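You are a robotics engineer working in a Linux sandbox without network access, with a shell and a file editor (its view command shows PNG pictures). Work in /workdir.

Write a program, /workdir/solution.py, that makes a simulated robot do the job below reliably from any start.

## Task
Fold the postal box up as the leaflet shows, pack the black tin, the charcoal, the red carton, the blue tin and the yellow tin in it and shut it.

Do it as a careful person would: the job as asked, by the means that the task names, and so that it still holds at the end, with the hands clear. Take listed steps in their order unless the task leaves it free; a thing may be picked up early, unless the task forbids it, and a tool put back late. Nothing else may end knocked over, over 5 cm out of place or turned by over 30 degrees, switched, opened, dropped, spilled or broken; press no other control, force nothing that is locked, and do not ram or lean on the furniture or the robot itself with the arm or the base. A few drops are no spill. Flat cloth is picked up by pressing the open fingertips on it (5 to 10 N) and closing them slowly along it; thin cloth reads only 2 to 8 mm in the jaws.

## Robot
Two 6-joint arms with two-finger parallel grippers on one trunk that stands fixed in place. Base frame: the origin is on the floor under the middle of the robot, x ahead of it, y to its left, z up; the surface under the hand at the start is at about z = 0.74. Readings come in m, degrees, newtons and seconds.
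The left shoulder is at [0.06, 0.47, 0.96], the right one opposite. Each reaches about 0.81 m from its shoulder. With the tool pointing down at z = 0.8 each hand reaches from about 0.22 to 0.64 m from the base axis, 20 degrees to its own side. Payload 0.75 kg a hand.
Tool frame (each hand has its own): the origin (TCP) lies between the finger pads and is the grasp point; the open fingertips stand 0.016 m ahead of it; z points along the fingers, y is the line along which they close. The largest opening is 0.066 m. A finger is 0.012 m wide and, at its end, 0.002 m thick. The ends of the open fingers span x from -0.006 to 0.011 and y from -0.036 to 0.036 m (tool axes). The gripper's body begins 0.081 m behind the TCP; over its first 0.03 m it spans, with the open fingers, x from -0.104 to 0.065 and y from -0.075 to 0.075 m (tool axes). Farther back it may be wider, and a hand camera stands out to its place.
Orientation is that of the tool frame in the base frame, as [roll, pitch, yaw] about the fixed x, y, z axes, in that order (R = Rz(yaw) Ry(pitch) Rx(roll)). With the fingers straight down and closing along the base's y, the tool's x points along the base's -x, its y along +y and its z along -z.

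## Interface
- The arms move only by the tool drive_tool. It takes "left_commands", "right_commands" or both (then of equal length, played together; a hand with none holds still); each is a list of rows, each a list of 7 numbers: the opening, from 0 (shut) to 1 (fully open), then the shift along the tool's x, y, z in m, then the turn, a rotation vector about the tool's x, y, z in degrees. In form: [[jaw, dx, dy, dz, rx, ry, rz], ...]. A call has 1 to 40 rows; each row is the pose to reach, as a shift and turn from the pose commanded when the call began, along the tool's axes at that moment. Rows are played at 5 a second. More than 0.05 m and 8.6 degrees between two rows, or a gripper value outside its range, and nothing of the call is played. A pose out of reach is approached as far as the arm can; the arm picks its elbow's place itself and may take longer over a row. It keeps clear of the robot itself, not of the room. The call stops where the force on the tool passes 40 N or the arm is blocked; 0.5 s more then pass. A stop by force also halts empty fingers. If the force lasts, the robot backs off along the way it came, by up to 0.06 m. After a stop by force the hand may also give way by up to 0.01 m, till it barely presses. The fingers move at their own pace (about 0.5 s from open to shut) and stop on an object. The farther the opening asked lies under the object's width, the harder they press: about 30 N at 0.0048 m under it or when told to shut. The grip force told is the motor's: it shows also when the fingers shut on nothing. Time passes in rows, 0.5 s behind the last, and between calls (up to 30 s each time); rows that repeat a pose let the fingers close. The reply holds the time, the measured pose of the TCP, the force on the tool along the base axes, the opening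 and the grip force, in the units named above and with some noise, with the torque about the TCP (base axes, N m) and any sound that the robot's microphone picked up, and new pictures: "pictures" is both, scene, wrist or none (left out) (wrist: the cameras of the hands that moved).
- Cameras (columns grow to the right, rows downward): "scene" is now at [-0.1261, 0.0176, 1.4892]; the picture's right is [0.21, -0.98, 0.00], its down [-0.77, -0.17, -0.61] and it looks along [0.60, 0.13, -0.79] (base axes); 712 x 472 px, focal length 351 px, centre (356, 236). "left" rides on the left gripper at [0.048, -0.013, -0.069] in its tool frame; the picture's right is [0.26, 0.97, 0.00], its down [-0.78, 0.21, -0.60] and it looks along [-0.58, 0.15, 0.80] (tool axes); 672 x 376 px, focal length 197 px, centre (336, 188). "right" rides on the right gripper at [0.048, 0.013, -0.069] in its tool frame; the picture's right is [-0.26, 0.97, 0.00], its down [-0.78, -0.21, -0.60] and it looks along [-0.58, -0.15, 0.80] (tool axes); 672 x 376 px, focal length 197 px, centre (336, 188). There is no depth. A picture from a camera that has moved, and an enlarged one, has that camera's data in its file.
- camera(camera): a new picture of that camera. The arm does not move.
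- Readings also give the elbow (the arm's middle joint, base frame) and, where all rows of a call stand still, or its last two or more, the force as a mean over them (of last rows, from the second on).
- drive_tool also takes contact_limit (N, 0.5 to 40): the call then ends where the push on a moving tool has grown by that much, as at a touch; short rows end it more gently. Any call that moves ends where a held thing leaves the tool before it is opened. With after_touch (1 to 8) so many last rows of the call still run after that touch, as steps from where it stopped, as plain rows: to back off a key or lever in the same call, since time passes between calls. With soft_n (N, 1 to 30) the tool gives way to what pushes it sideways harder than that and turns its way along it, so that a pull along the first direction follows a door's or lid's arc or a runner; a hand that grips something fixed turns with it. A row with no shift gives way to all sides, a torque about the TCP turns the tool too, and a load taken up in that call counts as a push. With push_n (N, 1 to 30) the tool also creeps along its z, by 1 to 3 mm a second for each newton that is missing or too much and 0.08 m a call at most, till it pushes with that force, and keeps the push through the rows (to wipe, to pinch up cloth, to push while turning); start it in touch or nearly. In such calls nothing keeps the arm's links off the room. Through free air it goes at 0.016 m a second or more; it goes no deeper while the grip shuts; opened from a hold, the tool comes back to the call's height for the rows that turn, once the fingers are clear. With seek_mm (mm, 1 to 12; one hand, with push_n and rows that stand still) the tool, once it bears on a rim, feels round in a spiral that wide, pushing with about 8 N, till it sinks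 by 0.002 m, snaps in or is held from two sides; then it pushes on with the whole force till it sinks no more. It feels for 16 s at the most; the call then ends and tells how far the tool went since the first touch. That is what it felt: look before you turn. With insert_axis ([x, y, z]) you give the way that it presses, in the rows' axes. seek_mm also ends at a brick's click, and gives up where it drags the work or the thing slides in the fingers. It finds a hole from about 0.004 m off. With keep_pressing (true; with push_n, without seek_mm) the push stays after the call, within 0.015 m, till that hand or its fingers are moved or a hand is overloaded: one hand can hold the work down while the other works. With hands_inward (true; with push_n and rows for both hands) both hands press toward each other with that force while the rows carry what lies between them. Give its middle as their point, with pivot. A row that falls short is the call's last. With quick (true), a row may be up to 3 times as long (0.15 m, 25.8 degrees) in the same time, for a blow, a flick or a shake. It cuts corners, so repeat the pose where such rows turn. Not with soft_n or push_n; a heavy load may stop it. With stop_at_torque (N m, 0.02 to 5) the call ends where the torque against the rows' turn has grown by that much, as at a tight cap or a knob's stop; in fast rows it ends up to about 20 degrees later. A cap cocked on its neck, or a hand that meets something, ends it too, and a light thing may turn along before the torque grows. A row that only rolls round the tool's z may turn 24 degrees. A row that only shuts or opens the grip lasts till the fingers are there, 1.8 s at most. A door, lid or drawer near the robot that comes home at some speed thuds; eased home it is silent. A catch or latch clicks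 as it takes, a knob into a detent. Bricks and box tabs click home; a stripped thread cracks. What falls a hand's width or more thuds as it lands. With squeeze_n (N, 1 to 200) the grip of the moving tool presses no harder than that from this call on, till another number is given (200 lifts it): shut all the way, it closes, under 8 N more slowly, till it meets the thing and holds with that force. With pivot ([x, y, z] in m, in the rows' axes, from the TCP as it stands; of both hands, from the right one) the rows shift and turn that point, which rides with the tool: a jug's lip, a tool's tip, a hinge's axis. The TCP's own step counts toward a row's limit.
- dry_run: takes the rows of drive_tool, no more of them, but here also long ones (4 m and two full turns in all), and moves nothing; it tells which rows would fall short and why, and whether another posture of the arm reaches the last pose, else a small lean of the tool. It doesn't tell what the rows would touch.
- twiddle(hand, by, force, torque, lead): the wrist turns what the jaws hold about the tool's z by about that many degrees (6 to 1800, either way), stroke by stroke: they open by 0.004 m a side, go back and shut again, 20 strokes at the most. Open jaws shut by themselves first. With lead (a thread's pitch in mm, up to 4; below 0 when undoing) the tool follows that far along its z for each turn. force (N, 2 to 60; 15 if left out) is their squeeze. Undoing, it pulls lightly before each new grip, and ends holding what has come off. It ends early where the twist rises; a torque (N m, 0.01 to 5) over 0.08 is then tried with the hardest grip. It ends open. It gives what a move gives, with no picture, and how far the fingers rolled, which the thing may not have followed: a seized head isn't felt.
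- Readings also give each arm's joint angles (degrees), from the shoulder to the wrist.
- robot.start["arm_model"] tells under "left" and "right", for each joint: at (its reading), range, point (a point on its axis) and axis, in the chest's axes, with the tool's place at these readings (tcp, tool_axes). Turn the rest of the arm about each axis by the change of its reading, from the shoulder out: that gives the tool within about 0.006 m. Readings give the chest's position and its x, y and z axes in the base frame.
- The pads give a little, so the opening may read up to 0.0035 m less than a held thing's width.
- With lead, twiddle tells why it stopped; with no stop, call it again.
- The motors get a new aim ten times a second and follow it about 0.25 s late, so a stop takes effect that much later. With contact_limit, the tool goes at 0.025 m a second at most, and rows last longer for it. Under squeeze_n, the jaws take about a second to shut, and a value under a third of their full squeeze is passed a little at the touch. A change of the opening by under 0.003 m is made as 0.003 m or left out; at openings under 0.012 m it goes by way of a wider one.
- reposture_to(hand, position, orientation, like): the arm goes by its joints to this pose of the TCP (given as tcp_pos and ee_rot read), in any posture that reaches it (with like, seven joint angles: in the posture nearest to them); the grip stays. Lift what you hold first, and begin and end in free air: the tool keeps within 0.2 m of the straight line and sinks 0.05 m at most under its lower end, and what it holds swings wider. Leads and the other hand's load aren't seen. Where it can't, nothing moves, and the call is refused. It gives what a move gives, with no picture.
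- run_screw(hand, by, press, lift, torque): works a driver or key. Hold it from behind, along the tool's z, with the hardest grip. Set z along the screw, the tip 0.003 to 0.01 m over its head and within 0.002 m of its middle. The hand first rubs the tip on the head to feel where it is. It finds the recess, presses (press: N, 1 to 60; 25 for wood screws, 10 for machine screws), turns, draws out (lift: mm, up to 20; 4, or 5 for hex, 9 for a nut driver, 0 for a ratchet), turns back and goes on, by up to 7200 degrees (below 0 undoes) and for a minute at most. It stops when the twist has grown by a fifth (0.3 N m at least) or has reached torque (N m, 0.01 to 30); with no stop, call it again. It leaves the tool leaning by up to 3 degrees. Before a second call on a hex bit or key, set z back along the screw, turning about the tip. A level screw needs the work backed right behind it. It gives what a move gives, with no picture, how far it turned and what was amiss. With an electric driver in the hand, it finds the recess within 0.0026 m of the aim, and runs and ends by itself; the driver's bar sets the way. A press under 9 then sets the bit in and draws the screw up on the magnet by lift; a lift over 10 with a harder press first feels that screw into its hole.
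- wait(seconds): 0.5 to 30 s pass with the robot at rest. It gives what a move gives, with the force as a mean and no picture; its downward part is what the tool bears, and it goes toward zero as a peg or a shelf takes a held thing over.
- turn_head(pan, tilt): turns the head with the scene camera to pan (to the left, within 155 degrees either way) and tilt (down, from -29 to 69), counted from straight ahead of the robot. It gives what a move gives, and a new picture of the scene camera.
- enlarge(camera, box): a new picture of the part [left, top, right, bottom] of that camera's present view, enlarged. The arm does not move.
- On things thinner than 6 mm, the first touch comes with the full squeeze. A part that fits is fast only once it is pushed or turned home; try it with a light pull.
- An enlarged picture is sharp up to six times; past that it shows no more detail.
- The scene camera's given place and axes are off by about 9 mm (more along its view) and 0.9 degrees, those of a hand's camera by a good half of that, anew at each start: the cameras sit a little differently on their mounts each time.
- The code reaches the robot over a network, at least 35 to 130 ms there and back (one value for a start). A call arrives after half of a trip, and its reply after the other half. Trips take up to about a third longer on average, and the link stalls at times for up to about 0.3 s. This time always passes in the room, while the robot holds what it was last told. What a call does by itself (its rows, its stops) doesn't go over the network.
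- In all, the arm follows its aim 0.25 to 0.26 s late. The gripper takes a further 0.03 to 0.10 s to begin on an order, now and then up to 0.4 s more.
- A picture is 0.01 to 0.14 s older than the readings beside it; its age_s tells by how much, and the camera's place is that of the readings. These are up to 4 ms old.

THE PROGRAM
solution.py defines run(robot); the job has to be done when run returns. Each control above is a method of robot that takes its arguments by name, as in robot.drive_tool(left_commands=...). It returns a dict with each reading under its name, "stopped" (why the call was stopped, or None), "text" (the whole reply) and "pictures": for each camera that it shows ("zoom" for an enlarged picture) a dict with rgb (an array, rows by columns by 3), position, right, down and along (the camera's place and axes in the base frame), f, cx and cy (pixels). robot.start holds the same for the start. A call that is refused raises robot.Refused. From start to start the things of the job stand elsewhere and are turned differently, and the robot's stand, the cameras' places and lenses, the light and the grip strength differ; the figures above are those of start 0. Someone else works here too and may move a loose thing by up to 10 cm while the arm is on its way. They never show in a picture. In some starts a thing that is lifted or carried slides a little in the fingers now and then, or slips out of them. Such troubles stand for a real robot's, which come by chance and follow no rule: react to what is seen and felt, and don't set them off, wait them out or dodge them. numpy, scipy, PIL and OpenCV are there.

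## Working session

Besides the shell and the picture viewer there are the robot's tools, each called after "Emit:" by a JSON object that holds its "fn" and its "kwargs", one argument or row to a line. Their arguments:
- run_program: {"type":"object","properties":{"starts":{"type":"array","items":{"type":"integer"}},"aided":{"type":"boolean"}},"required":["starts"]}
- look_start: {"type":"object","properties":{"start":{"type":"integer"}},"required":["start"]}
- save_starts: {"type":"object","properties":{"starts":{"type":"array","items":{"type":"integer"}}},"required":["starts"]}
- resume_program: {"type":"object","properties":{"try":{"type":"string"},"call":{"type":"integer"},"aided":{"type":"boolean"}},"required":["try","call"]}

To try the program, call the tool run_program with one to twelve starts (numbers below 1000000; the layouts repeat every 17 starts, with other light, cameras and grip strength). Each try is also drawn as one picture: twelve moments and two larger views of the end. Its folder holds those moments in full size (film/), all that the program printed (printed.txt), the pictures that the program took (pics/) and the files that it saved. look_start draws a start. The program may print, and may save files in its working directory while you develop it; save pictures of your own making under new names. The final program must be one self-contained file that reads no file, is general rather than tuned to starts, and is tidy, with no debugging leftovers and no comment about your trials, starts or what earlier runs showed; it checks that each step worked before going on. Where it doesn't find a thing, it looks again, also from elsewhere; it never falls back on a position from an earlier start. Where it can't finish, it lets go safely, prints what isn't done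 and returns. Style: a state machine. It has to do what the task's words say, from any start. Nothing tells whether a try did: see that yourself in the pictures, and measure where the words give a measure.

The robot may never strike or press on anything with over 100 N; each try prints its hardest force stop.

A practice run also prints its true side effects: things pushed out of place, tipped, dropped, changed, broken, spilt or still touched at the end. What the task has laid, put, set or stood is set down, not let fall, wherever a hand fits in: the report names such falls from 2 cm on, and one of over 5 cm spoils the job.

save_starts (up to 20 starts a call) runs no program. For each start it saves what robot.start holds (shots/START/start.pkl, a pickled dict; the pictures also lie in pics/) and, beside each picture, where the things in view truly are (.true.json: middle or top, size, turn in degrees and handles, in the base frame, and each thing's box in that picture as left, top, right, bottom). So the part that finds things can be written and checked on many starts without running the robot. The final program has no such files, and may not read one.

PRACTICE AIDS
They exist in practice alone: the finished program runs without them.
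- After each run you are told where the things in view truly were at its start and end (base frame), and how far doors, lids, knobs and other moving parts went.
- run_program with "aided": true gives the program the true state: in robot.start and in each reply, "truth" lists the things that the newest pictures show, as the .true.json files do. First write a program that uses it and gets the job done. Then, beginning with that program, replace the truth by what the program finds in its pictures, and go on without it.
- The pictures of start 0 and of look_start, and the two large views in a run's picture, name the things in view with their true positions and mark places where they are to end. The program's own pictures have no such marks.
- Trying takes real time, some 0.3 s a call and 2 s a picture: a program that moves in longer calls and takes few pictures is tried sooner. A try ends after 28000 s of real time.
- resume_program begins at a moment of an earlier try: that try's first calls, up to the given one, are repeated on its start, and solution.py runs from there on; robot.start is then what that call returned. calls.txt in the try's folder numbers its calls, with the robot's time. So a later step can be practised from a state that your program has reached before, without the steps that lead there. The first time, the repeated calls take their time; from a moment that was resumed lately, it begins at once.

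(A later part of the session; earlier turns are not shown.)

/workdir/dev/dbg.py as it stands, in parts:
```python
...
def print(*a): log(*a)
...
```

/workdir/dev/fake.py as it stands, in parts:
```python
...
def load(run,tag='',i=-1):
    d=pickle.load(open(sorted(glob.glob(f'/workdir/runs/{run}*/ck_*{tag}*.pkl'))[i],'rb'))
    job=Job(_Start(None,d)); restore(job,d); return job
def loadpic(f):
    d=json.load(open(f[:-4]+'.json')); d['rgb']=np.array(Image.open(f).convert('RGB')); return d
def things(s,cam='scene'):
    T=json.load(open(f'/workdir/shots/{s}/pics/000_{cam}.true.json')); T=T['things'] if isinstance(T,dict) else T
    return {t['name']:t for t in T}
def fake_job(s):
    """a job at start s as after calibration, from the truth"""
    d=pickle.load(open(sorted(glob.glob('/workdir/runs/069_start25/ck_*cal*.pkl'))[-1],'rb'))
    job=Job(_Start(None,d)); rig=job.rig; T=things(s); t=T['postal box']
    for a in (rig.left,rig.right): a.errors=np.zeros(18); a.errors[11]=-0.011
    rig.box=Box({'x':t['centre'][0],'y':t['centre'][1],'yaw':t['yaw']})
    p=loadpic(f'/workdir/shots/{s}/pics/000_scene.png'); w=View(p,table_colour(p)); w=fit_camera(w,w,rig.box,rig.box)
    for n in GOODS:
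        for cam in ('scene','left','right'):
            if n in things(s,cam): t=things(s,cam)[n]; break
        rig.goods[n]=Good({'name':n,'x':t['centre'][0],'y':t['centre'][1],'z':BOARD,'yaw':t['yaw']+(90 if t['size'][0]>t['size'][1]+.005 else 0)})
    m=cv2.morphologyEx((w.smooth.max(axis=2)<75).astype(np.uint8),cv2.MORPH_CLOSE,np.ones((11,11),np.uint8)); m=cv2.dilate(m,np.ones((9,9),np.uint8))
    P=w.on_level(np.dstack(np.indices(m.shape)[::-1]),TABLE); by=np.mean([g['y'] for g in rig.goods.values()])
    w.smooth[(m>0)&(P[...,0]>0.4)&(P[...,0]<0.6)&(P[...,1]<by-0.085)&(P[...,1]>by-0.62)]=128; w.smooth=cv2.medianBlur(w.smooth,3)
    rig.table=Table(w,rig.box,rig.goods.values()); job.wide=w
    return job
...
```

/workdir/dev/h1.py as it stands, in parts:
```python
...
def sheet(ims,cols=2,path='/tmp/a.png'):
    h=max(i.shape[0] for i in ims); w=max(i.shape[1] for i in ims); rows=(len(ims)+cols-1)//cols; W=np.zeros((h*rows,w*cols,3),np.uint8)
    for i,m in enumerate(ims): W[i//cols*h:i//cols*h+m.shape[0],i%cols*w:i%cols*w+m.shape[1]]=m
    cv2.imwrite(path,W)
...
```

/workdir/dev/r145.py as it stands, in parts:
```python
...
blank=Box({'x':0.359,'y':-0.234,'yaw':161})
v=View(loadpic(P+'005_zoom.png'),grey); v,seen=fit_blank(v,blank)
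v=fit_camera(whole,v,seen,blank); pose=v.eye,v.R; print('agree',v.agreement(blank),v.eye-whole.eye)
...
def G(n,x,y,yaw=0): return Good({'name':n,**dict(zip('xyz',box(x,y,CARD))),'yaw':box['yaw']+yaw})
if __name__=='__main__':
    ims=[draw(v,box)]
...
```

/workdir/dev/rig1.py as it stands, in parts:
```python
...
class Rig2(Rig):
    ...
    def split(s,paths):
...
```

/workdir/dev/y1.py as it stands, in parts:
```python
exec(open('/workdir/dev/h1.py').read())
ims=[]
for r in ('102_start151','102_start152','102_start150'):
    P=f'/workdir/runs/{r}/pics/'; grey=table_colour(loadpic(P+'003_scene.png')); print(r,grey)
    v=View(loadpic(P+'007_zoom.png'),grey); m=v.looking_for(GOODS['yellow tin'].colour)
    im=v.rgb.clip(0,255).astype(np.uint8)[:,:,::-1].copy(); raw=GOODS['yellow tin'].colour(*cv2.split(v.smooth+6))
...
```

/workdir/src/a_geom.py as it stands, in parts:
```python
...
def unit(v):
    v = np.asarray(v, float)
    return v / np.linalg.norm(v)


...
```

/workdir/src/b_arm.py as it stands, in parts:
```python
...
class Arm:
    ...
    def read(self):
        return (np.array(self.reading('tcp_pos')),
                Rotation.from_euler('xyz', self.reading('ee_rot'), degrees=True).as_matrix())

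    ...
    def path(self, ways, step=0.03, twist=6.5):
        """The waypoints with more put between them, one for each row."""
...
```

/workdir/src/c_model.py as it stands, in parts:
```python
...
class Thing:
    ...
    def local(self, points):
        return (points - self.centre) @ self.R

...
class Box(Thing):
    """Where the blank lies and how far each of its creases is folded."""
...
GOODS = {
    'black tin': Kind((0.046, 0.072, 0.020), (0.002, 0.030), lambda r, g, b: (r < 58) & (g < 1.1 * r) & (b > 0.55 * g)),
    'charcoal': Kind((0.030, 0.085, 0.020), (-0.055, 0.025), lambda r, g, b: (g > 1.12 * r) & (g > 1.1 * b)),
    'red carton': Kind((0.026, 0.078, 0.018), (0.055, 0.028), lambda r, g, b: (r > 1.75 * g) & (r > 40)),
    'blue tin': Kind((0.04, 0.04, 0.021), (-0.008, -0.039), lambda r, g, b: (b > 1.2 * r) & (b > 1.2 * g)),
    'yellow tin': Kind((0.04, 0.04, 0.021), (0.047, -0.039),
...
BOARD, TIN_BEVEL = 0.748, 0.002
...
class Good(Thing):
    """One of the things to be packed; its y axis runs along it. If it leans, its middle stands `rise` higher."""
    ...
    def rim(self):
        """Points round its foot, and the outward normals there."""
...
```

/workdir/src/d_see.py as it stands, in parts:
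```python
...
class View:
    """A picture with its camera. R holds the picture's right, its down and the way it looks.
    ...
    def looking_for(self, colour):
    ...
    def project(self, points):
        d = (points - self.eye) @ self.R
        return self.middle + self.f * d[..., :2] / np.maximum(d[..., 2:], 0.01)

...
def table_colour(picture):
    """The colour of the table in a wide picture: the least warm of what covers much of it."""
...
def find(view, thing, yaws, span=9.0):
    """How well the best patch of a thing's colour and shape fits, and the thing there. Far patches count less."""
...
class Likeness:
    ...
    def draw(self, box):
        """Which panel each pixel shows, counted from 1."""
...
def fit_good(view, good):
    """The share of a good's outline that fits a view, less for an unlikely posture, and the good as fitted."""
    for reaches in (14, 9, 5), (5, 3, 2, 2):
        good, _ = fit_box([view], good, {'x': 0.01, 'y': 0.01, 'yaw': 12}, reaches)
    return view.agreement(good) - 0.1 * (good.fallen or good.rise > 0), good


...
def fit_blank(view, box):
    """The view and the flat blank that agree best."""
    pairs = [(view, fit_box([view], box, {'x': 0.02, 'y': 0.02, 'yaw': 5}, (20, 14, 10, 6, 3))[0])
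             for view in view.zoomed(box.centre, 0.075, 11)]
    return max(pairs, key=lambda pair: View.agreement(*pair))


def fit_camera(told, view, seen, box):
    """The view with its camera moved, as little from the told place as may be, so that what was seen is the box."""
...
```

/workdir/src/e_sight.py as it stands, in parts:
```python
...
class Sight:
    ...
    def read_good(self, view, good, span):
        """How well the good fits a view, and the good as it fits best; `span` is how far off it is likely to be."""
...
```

View /tmp/a.png

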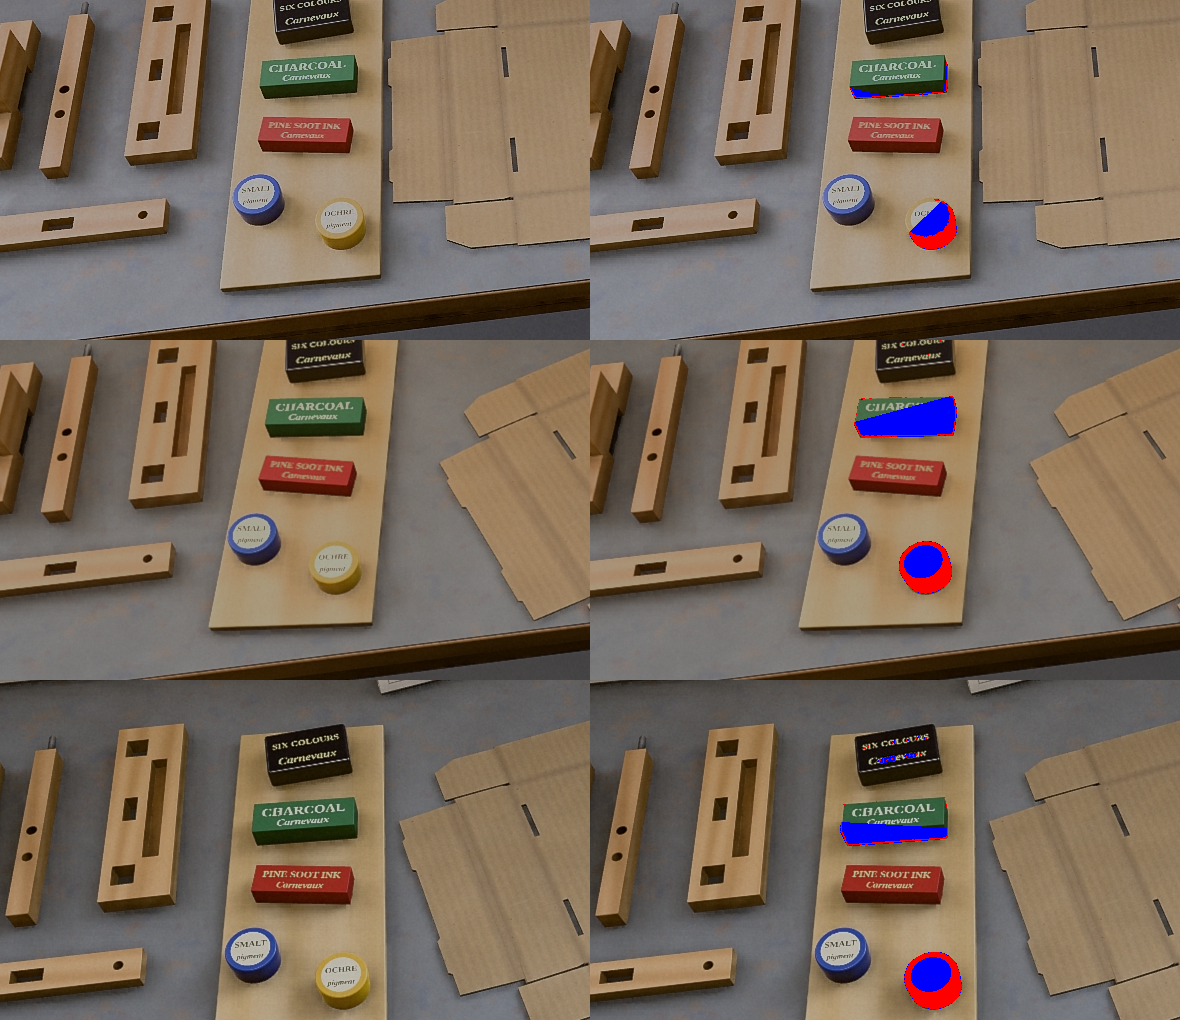

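```bash
cd /workdir && cat > dev/y2.py <<'EOF'
exec(open('/workdir/dev/h1.py').read())
import os,re
log=lambda *a: None
def truth_of(s,n):
    for cam in ('scene','left','right'):
        if n in things(s%17,cam): return things(s%17,cam)[n]
def first_views():
    """(start, view of the goods with the camera set by the true blank)"""
    if os.path.exists('/tmp/fv.pkl'): D=pickle.load(open('/tmp/fv.pkl','rb'))
    else: D={}
    for d in sorted(glob.glob('/workdir/runs/*')):
        s=int(d.split('start')[1]); P=d+'/pics/'
        if int(d.split('/')[-1][:3])<85 or s in D or not all(os.path.exists(P+f) for f in ('003_scene.png','005_zoom.png','007_zoom.png','006_scene.png')): continue
        p=loadpic(P+'003_scene.png'); grey=table_colour(p); whole=View(p,grey); t=truth_of(s,'postal box')
        blank=Box({'x':t['centre'][0],'y':t['centre'][1],'yaw':t['yaw']})
        v=View(loadpic(P+'005_zoom.png'),grey); v,seen=fit_blank(v,blank); v=fit_camera(whole,v,seen,blank)
        D[s]=(P+'007_zoom.png',grey,v.eye,v.R)
    pickle.dump(D,open('/tmp/fv.pkl','wb'))
    return {s:View(loadpic(f),*r) for s,(f,*r) in D.items()}
def crop(v,c,im=None,k=100):
    u,w=v.project(np.array(c)); h=0.034*v.f/np.linalg.norm(c-v.eye); im=v.rgb.clip(0,255).astype(np.uint8) if im is None else im
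    return cv2.warpAffine(im,np.array([[k/2/h,0,k/2-u*k/2/h],[0,k/2/h,k/2-w*k/2/h]]),(k,k))[:,:,::-1].copy()
if __name__=='__main__':
    ims=[]
    for s,v in first_views().items():
        t=truth_of(s,'yellow tin'); m=v.looking_for(GOODS['yellow tin'].colour)
        g=Good({'name':'yellow tin','x':t['centre'][0],'y':t['centre'][1],'z':BOARD,'yaw':180}); f,h=fit_good(m,g)
        im=crop(v,t['centre']); cv2.putText(im,f'{s} {f:.2f}',(0,11),0,0.42,(255,0,0),1); ims.append(im)
    print(len(ims)); sheet(ims,12)
EOF
python3 dev/y2.py
```

```text
66
```

View /tmp/a.png

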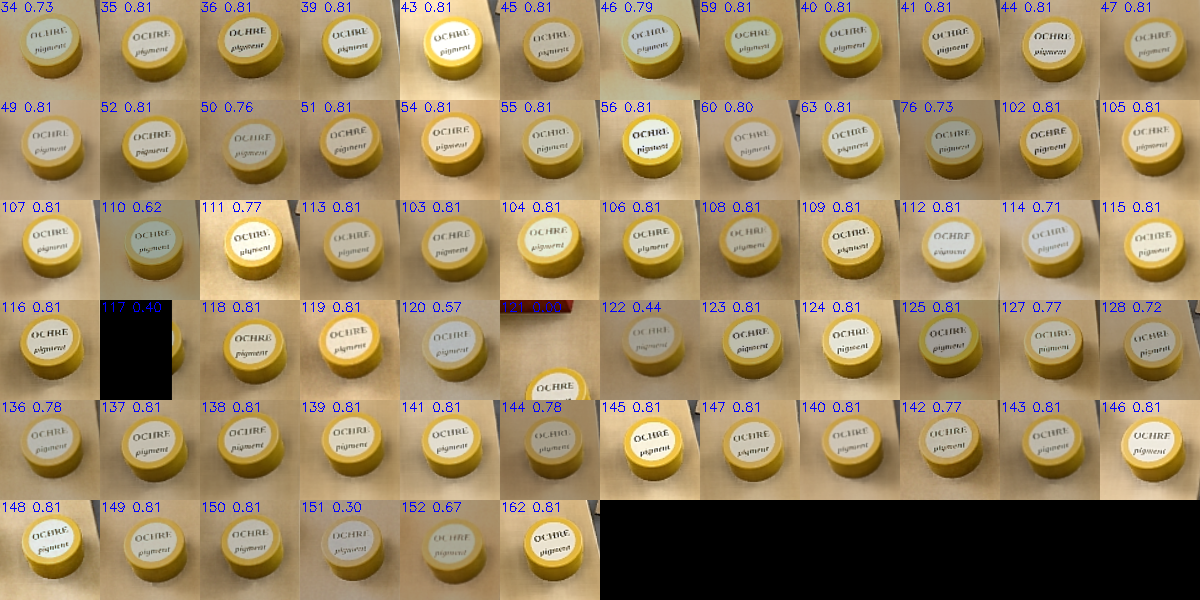

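```bash
cd /workdir && cat > dev/y3.py <<'EOF'
exec(open('/workdir/dev/y2.py').read().split("if __name__")[0])
old=Good.edges
def whole(self,eye):
    if not self.round: return old(self,eye)
    points, normals = self.rim(); facing = normals @ unit(self.local(eye) * (1, 1, 0))
    return {self.name: (points + np.outer(facing < 0, self.height * Z), normals)}
job=load('102_start151','decide',0); sight=job.sight; V=first_views()
for n in ('yellow tin','blue tin'):
  for name,fn in (('old',old),('whole',whole)):
    Good.edges=fn; R=[]
    for s,v in V.items():
        if s in (117,121): continue
        t=truth_of(s,n); c=truth_of(s,'red carton')['centre']; job.rig.table=None; job.rig.goods={}; job.rig.box=Box({'x':0.4,'y':-0.5,'yaw':180})
        f,h=sight.read_good(v,Good({'name':n,'x':c[0],'y':c[1],'z':BOARD,'yaw':180}),0.3)
        R.append((s,f,*(1000*(h.centre[:2]-t['centre'][:2]))))
    R=np.array(R); k=np.argsort(R[:,1])[:5]
    print(n,name,'fit med %.2f'%np.median(R[:,1]),'worst',[(int(s),round(f,2)) for s,f in R[k,:2]],'err mean',R[:,2:].mean(0).round(1),'sd',R[:,2:].std(0).round(1),'max',np.abs(R[:,2:]).max(0).round(1))
EOF
python3 dev/y3.py | sed 's/np.float64//g'
```

```text
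     fits yellow tin [0.   0.41 0.73]
     fits yellow tin [0.   0.44 0.81]
     fits yellow tin [0.   0.44 0.81]
     fits yellow tin [0.   0.43 0.81]
     fits yellow tin [0.   0.45 0.81]
     fits yellow tin [0.   0.41 0.81]
     fits yellow tin [0.   0.43 0.79]
     fits yellow tin [0.   0.42 0.81]
     fits yellow tin [0.   0.44 0.81]
     fits yellow tin [0.   0.44 0.81]
     fits yellow tin [0.   0.43 0.81]
     fits yellow tin [0.   0.41 0.81]
     fits yellow tin [0.   0.41 0.81]
     fits yellow tin [0.   0.44 0.81]
     fits yellow tin [0.   0.41 0.77]
     fits yellow tin [0.   0.42 0.81]
     fits yellow tin [0.   0.45 0.81]
     fits yellow tin [0.   0.43 0.81]
     fits yellow tin [0.   0.44 0.81]
     fits yellow tin [0.   0.39 0.8 ]
     fits yellow tin [0.   0.43 0.81]
     fits yellow tin [0.   0.39 0.73]
     fits yellow tin [0.   0.44 0.81]
     fits yellow tin [0.   0.44 0.81]
     fits yellow tin [0.   0.43 0.81]
     fits yellow tin [0.   0.39 0.62 0.06 0.   0.05 0.16]
     fits yellow tin [0.   0.44 0.77]
     fits yellow tin [0.   0.41 0.81]
     fits yellow tin [0.   0.43 0.81]
     fits yellow tin [0.   0.45 0.81]
     fits yellow tin [0.   0.44 0.81]
     fits yellow tin [0.   0.43 0.81]
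     fits yellow tin [0.   0.44 0.81]
     fits yellow tin [0.   0.42 0.81]
     fits yellow tin [0.   0.39 0.73]
     fits yellow tin [0.   0.44 0.81]
     fits yellow tin [0.   0.43 0.81]
     fits yellow tin [0.   0.43 0.81]
     fits yellow tin [0.   0.43 0.81]
     fits yellow tin [0.   0.39 0.65 0.31 0.15 0.25 0.12]
     fits yellow tin [0.   0.35 0.44 0.14 0.11 0.1  0.04]
     fits yellow tin [0.   0.42 0.81]
     fits yellow tin [0.   0.44 0.81]
     fits yellow tin [0.   0.44 0.81]
     fits yellow tin [0.   0.4  0.77]
     fits yellow tin [0.   0.41 0.72]
     fits yellow tin [0.   0.42 0.78]
     fits yellow tin [0.   0.42 0.81]
     fits yellow tin [0.   0.44 0.81]
     fits yellow tin [0.   0.45 0.81]
     fits yellow tin [0.   0.43 0.81]
     fits yellow tin [0.   0.39 0.78]
     fits yellow tin [0.   0.44 0.81]
     fits yellow tin [0.   0.41 0.81]
     fits yellow tin [0.   0.4  0.81]
     fits yellow tin [0.   0.42 0.77]
     fits yellow tin [0.   0.43 0.81]
     fits yellow tin [0.   0.42 0.81]
     fits yellow tin [0.   0.43 0.81]
     fits yellow tin [0.   0.42 0.81]
     fits yellow tin [0.   0.42 0.81]
     fits yellow tin [0.   0.29 0.3  0.06 0.11 0.04 0.11]
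     fits yellow tin [0.   0.4  0.67 0.36 0.24 0.29 0.23]
     fits yellow tin [0.   0.45 0.81]
yellow tin old fit med 0.81 worst [(151, (0.3)), (122, (0.44)), (110, (0.62)), (120, (0.65)), (152, (0.67))] err mean [ 0.3 -2.7] sd [1.6 0.9] max [3.7 5.1]
     fits yellow tin [0.   0.41 0.73]
     fits yellow tin [0.   0.44 0.87]
     fits yellow tin [0.   0.44 0.88]
     fits yellow tin [0.   0.43 0.85]
     fits yellow tin [0.   0.45 0.72]
     fits yellow tin [0.   0.41 0.88]
     fits yellow tin [0.   0.43 0.68 0.15 0.04 0.05 0.04]
     fits yellow tin [0.   0.42 0.69 0.4  0.39 0.48 0.36]
     fits yellow tin [0.   0.44 0.71]
     fits yellow tin [0.   0.44 0.81]
     fits yellow tin [0.   0.43 0.88]
     fits yellow tin [0.   0.41 0.62 0.08 0.   0.05 0.04]
     fits yellow tin [0.   0.41 0.75]
     fits yellow tin [0.   0.44 0.88]
     fits yellow tin [0.   0.41 0.71]
     fits yellow tin [0.   0.42 0.84]
     fits yellow tin [0.   0.45 0.81]
     fits yellow tin [0.   0.43 0.74]
     fits yellow tin [0.   0.44 0.87]
     fits yellow tin [0.   0.39 0.76]
     fits yellow tin [0.   0.43 0.88]
     fits yellow tin [0.   0.39 0.63 0.02 0.   0.01 0.02]
     fits yellow tin [0.   0.44 0.84]
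     fits yellow tin [0.   0.44 0.74]
     fits yellow tin [0.   0.43 0.72]
     fits yellow tin [0.   0.39 0.52 0.06 0.   0.05 0.08]
     fits yellow tin [0.   0.44 0.67 0.4  0.12 0.36 0.16]
     fits yellow tin [0.   0.41 0.82]
     fits yellow tin [0.   0.43 0.68 0.24 0.05 0.11 0.05]
     fits yellow tin [0.   0.45 0.87]
     fits yellow tin [0.   0.44 0.78]
     fits yellow tin [0.   0.43 0.76]
     fits yellow tin [0.   0.44 0.86]
     fits yellow tin [0.   0.42 0.82]
     fits yellow tin [0.   0.39 0.65 0.21 0.05 0.18 0.  ]
     fits yellow tin [0.   0.44 0.78]
     fits yellow tin [0.   0.43 0.83]
     fits yellow tin [0.   0.43 0.68 0.37 0.32 0.22 0.03]
     fits yellow tin [0.   0.43 0.87]
     fits yellow tin [0.   0.39 0.65 0.31 0.21 0.25 0.07]
     fits yellow tin [0.   0.35 0.53 0.14 0.   0.1  0.  ]
     fits yellow tin [0.   0.42 0.81]
     fits yellow tin [0.   0.44 0.85]
     fits yellow tin [0.   0.44 0.72]
     fits yellow tin [0.   0.4  0.69 0.12 0.07 0.09 0.17]
     fits yellow tin [0.   0.41 0.79]
     fits yellow tin [0.   0.42 0.75]
     fits yellow tin [0.   0.42 0.88]
     fits yellow tin [0.   0.44 0.88]
     fits yellow tin [0.   0.45 0.87]
     fits yellow tin [0.   0.43 0.75]
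     fits yellow tin [0.   0.39 0.68 0.12 0.26 0.08 0.07]
     fits yellow tin [0.   0.44 0.86]
     fits yellow tin [0.   0.41 0.88]
     fits yellow tin [0.   0.4  0.83]
     fits yellow tin [0.   0.42 0.79]
     fits yellow tin [0.   0.43 0.71]
     fits yellow tin [0.   0.42 0.88]
     fits yellow tin [0.   0.43 0.74]
     fits yellow tin [0.   0.42 0.61 0.31 0.15 0.24 0.05]
     fits yellow tin [0.   0.42 0.66 0.23 0.1  0.16 0.02]
     fits yellow tin [0.   0.29 0.59 0.06 0.02 0.04 0.02]
     fits yellow tin [0.   0.4  0.63 0.36 0.37 0.29 0.12]
     fits yellow tin [0.   0.45 0.87]
yellow tin whole fit med 0.77 worst [(110, (0.52)), (122, (0.53)), (151, (0.59)), (149, (0.61)), (47, (0.62))] err mean [ 1.6 -2.4] sd [1.9 1.2] max [5.5 4.6]
     fits blue tin [0.   0.35 0.81]
     fits blue tin [0.   0.4  0.81]
     fits blue tin [0.   0.41 0.81]
     fits blue tin [0.   0.39 0.81]
     fits blue tin [0.   0.39 0.81]
     fits blue tin [0.   0.39 0.81]
     fits blue tin [0.   0.36 0.81]
     fits blue tin [0.   0.37 0.81]
     fits blue tin [0.   0.42 0.81]
     fits blue tin [0.   0.41 0.81]
     fits blue tin [0.   0.4  0.81]
     fits blue tin [0.   0.4  0.81]
     fits blue tin [0.   0.4  0.81]
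     fits blue tin [0.   0.41 0.81]
     fits blue tin [0.   0.38 0.81]
     fits blue tin [0.   0.4  0.81]
     fits blue tin [0.   0.38 0.81]
     fits blue tin [0.   0.39 0.81]
     fits blue tin [0.   0.39 0.81]
     fits blue tin [0.   0.38 0.81]
     fits blue tin [0.   0.38 0.81]
     fits blue tin [0.   0.34 0.12 0.   0.01 0.   0.01]
     fits blue tin [0.   0.41 0.81]
     fits blue tin [0.   0.36 0.81]
     fits blue tin [0.   0.41 0.81]
     fits blue tin [0.   0.35 0.05 0.   0.   0.   0.  ]
     fits blue tin [0.   0.36 0.81]
     fits blue tin [0.   0.39 0.81]
     fits blue tin [0.   0.41 0.81]
     fits blue tin [0.   0.38 0.81]
     fits blue tin [0.   0.4  0.81]
     fits blue tin [0.   0.41 0.81]
     fits blue tin [0.   0.39 0.81]
     fits blue tin [0.   0.41 0.81]
     fits blue tin [0.   0.37 0.81]
     fits blue tin [0.   0.38 0.81]
     fits blue tin [0.   0.41 0.81]
     fits blue tin [0.   0.4  0.81]
     fits blue tin [0.   0.4  0.81]
     fits blue tin [0.   0.37 0.81]
     fits blue tin [0.   0.39 0.81]
     fits blue tin [0.   0.41 0.81]
     fits blue tin [0.   0.38 0.81]
     fits blue tin [0.   0.41 0.81]
     fits blue tin [0.   0.33 0.08 0.   0.   0.   0.  ]
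     fits blue tin [0.   0.38 0.81]
     fits blue tin [0.   0.35 0.08 0.   0.81]
     fits blue tin [0.   0.4  0.81]
     fits blue tin [0.   0.4  0.81]
     fits blue tin [0.   0.4  0.81]
     fits blue tin [0.   0.4  0.81]
     fits blue tin [0.   0.39 0.81]
     fits blue tin [0.   0.4  0.81]
     fits blue tin [0.   0.38 0.81]
     fits blue tin [0.   0.37 0.81]
     fits blue tin [0.   0.35 0.81]
     fits blue tin [0.   0.41 0.81]
     fits blue tin [0.   0.4  0.81]
     fits blue tin [0.   0.36 0.81]
     fits blue tin [0.   0.37 0.81]
     fits blue tin [0.   0.4  0.81]
     fits blue tin [0.   0.37 0.81]
     fits blue tin [0.   0.36 0.81]
     fits blue tin [0.   0.4  0.81]
blue tin old fit med 0.81 worst [(127, (0.33)), (76, (0.34)), (110, (0.35)), (34, (0.81)), (59, (0.81))] err mean [ 0.6 -3.9] sd [2.8 0.9] max [10.   5.7]
     fits blue tin [0.   0.35 0.44 0.   0.   0.   0.  ]
     fits blue tin [0.   0.4  0.62 0.   0.   0.   0.  ]
     fits blue tin [0.   0.41 0.68 0.02 0.65 0.   0.65]
     fits blue tin [0.   0.39 0.61 0.   0.05 0.   0.  ]
     fits blue tin [0.   0.39 0.73]
     fits blue tin [0.   0.39 0.63 0.   0.   0.   0.  ]
     fits blue tin [0.   0.36 0.34 0.   0.   0.   0.  ]
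     fits blue tin [0.   0.37 0.6  0.   0.05 0.   0.05]
     fits blue tin [0.   0.42 0.67 0.   0.07 0.   0.07]
     fits blue tin [0.   0.41 0.66 0.01 0.67 0.   0.67]
     fits blue tin [0.   0.4  0.56 0.   0.   0.   0.  ]
     fits blue tin [0.   0.4  0.57 0.   0.25 0.   0.  ]
     fits blue tin [0.   0.4  0.67 0.   0.   0.   0.  ]
     fits blue tin [0.   0.41 0.66 0.01 0.06 0.   0.06]
     fits blue tin [0.   0.38 0.53 0.   0.17 0.   0.17]
     fits blue tin [0.   0.4  0.68 0.13 0.22 0.11 0.13]
     fits blue tin [0.   0.38 0.38 0.   0.05 0.   0.05]
     fits blue tin [0.   0.39 0.59 0.   0.16 0.   0.16]
     fits blue tin [0.   0.39 0.63 0.   0.07 0.   0.  ]
     fits blue tin [0.   0.38 0.55 0.   0.   0.   0.  ]
     fits blue tin [0.   0.38 0.63 0.   0.   0.   0.  ]
     fits blue tin [0.   0.34 0.4  0.   0.01 0.   0.01]
     fits blue tin [0.   0.41 0.68 0.   0.39 0.   0.39]
     fits blue tin [0.   0.36 0.37 0.   0.   0.   0.  ]
     fits blue tin [0.   0.41 0.59 0.   0.05 0.   0.05]
     fits blue tin [0.   0.35 0.38 0.   0.   0.   0.  ]
     fits blue tin [0.   0.36 0.44 0.02 0.02 0.   0.02]
     fits blue tin [0.   0.39 0.56 0.   0.09 0.   0.09]
     fits blue tin [0.   0.41 0.62 0.   0.05 0.   0.05]
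     fits blue tin [0.   0.38 0.46 0.01 0.14 0.   0.14]
     fits blue tin [0.   0.4  0.83]
     fits blue tin [0.   0.41 0.67 0.   0.05 0.   0.05]
     fits blue tin [0.   0.39 0.65 0.   0.43 0.   0.43]
     fits blue tin [0.   0.41 0.68 0.01 0.05 0.   0.05]
     fits blue tin [0.   0.37 0.34 0.   0.16 0.   0.16]
     fits blue tin [0.   0.38 0.44 0.   0.   0.   0.  ]
     fits blue tin [0.   0.41 0.66 0.   0.27 0.   0.27]
     fits blue tin [0.  0.4 0.7]
     fits blue tin [0.   0.4  0.68 0.   0.06 0.   0.06]
     fits blue tin [0.   0.37 0.39 0.02 0.07 0.   0.07]
     fits blue tin [0.   0.39 0.56 0.01 0.19 0.   0.19]
     fits blue tin [0.   0.41 0.59 0.   0.   0.   0.  ]
     fits blue tin [0.   0.38 0.46 0.01 0.   0.   0.  ]
     fits blue tin [0.   0.41 0.62 0.01 0.09 0.   0.09]
     fits blue tin [0.   0.33 0.44 0.   0.   0.   0.  ]
     fits blue tin [0.   0.38 0.62 0.   0.   0.   0.  ]
     fits blue tin [0.   0.35 0.44 0.   0.44 0.   0.  ]
     fits blue tin [0.   0.4  0.64 0.   0.05 0.   0.05]
     fits blue tin [0.   0.4  0.65 0.02 0.22 0.   0.22]
     fits blue tin [0.   0.4  0.48 0.01 0.08 0.   0.08]
     fits blue tin [0.   0.4  0.56 0.   0.15 0.   0.15]
     fits blue tin [0.   0.39 0.71]
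     fits blue tin [0.   0.4  0.88]
     fits blue tin [0.   0.38 0.52 0.   0.02 0.   0.02]
     fits blue tin [0.   0.37 0.44 0.   0.26 0.   0.26]
     fits blue tin [0.   0.35 0.43 0.   0.   0.   0.  ]
     fits blue tin [0.   0.41 0.58 0.   0.25 0.   0.25]
     fits blue tin [0.   0.4  0.68 0.   0.07 0.   0.07]
     fits blue tin [0.   0.36 0.34 0.   0.41 0.   0.41]
     fits blue tin [0.   0.37 0.34 0.   0.   0.   0.  ]
     fits blue tin [0.   0.4  0.59 0.   0.   0.   0.  ]
     fits blue tin [0.   0.37 0.44 0.   0.   0.   0.  ]
     fits blue tin [0.   0.36 0.3  0.   0.44 0.   0.  ]
     fits blue tin [0.   0.4  0.63 0.   0.   0.   0.  ]
blue tin whole fit med 0.59 worst [(46, (0.36)), (105, (0.37)), (149, (0.37)), (114, (0.37)), (110, (0.38))] err mean [ 2.9 -2.3] sd [5.4 2.1] max [16.1  5.3]
```

```bash
cd /workdir && sed -i 's/^RESUME=.*; print=_p$/&/' dev/fake.py && cat > dev/y4.py <<'EOF'
exec(open('/workdir/dev/y2.py').read().split("if __name__")[0])
V=first_views(); ims=[]; n='blue tin'
for s in (127,76,110,136):
    v=V[s]; m=v.looking_for(GOODS[n].colour); t=truth_of(s,n); c=truth_of(s,'red carton')['centre']
    score,patch=find(m,Good({'name':n,'x':c[0],'y':c[1],'z':BOARD,'yaw':180}),[180],0.3)
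    f,h=fit_good(m,patch); print(s,round(score,2),1000*(patch.centre-t['centre'])[:2],round(f,2),1000*(h.centre-t['centre'])[:2],v.f/np.linalg.norm(v.eye-t['centre']))
    im=v.rgb.clip(0,255).astype(np.uint8); im2=im.copy(); im2[m.mask>0]=(255,0,0)
    ims+=[crop(v,t['centre'],i,200) for i in (im,im2,draw(v,patch)[:,:,::-1].copy(),draw(v,h)[:,:,::-1].copy())]
sheet(ims,4)
EOF
python3 dev/y4.py; grep -n "# dev\|show(" src/e_sight.py src/d_see.py | cut -c1-170
```

```text
127 0.55 [10. -2.] 0.08 [10.427 -0.748] 1234.175111215467
76 0.57 [10. -2.] 0.12 [10.167 -1.473] 1224.884456509209
110 0.58 [10. -2.] 0.05 [11.03  -1.073] 1343.0639424013614
136 0.59 [13.  0.] 0.08 [13.256 -0.66 ] 1238.5703892229967
src/e_sight.py:67:        self.fit = fit  # dev
src/e_sight.py:124:        print('     fits', good.name, np.round([r[0] for r in readings], 2)) if len(readings) > 1 else None  # dev
src/e_sight.py:156:        print('     at hand', round(fit, 2), (good.local(found.centre) * 1000).round(1), round(found['yaw'] - good['yaw']))  # dev
src/e_sight.py:174:        print('   set by', seen.centre, box.centre, view.eye - self.whole.eye, to_rotvec(view.R @ self.whole.R.T))  # dev
src/e_sight.py:223:        print('agree', np.round(agreements, 2))  # dev
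```

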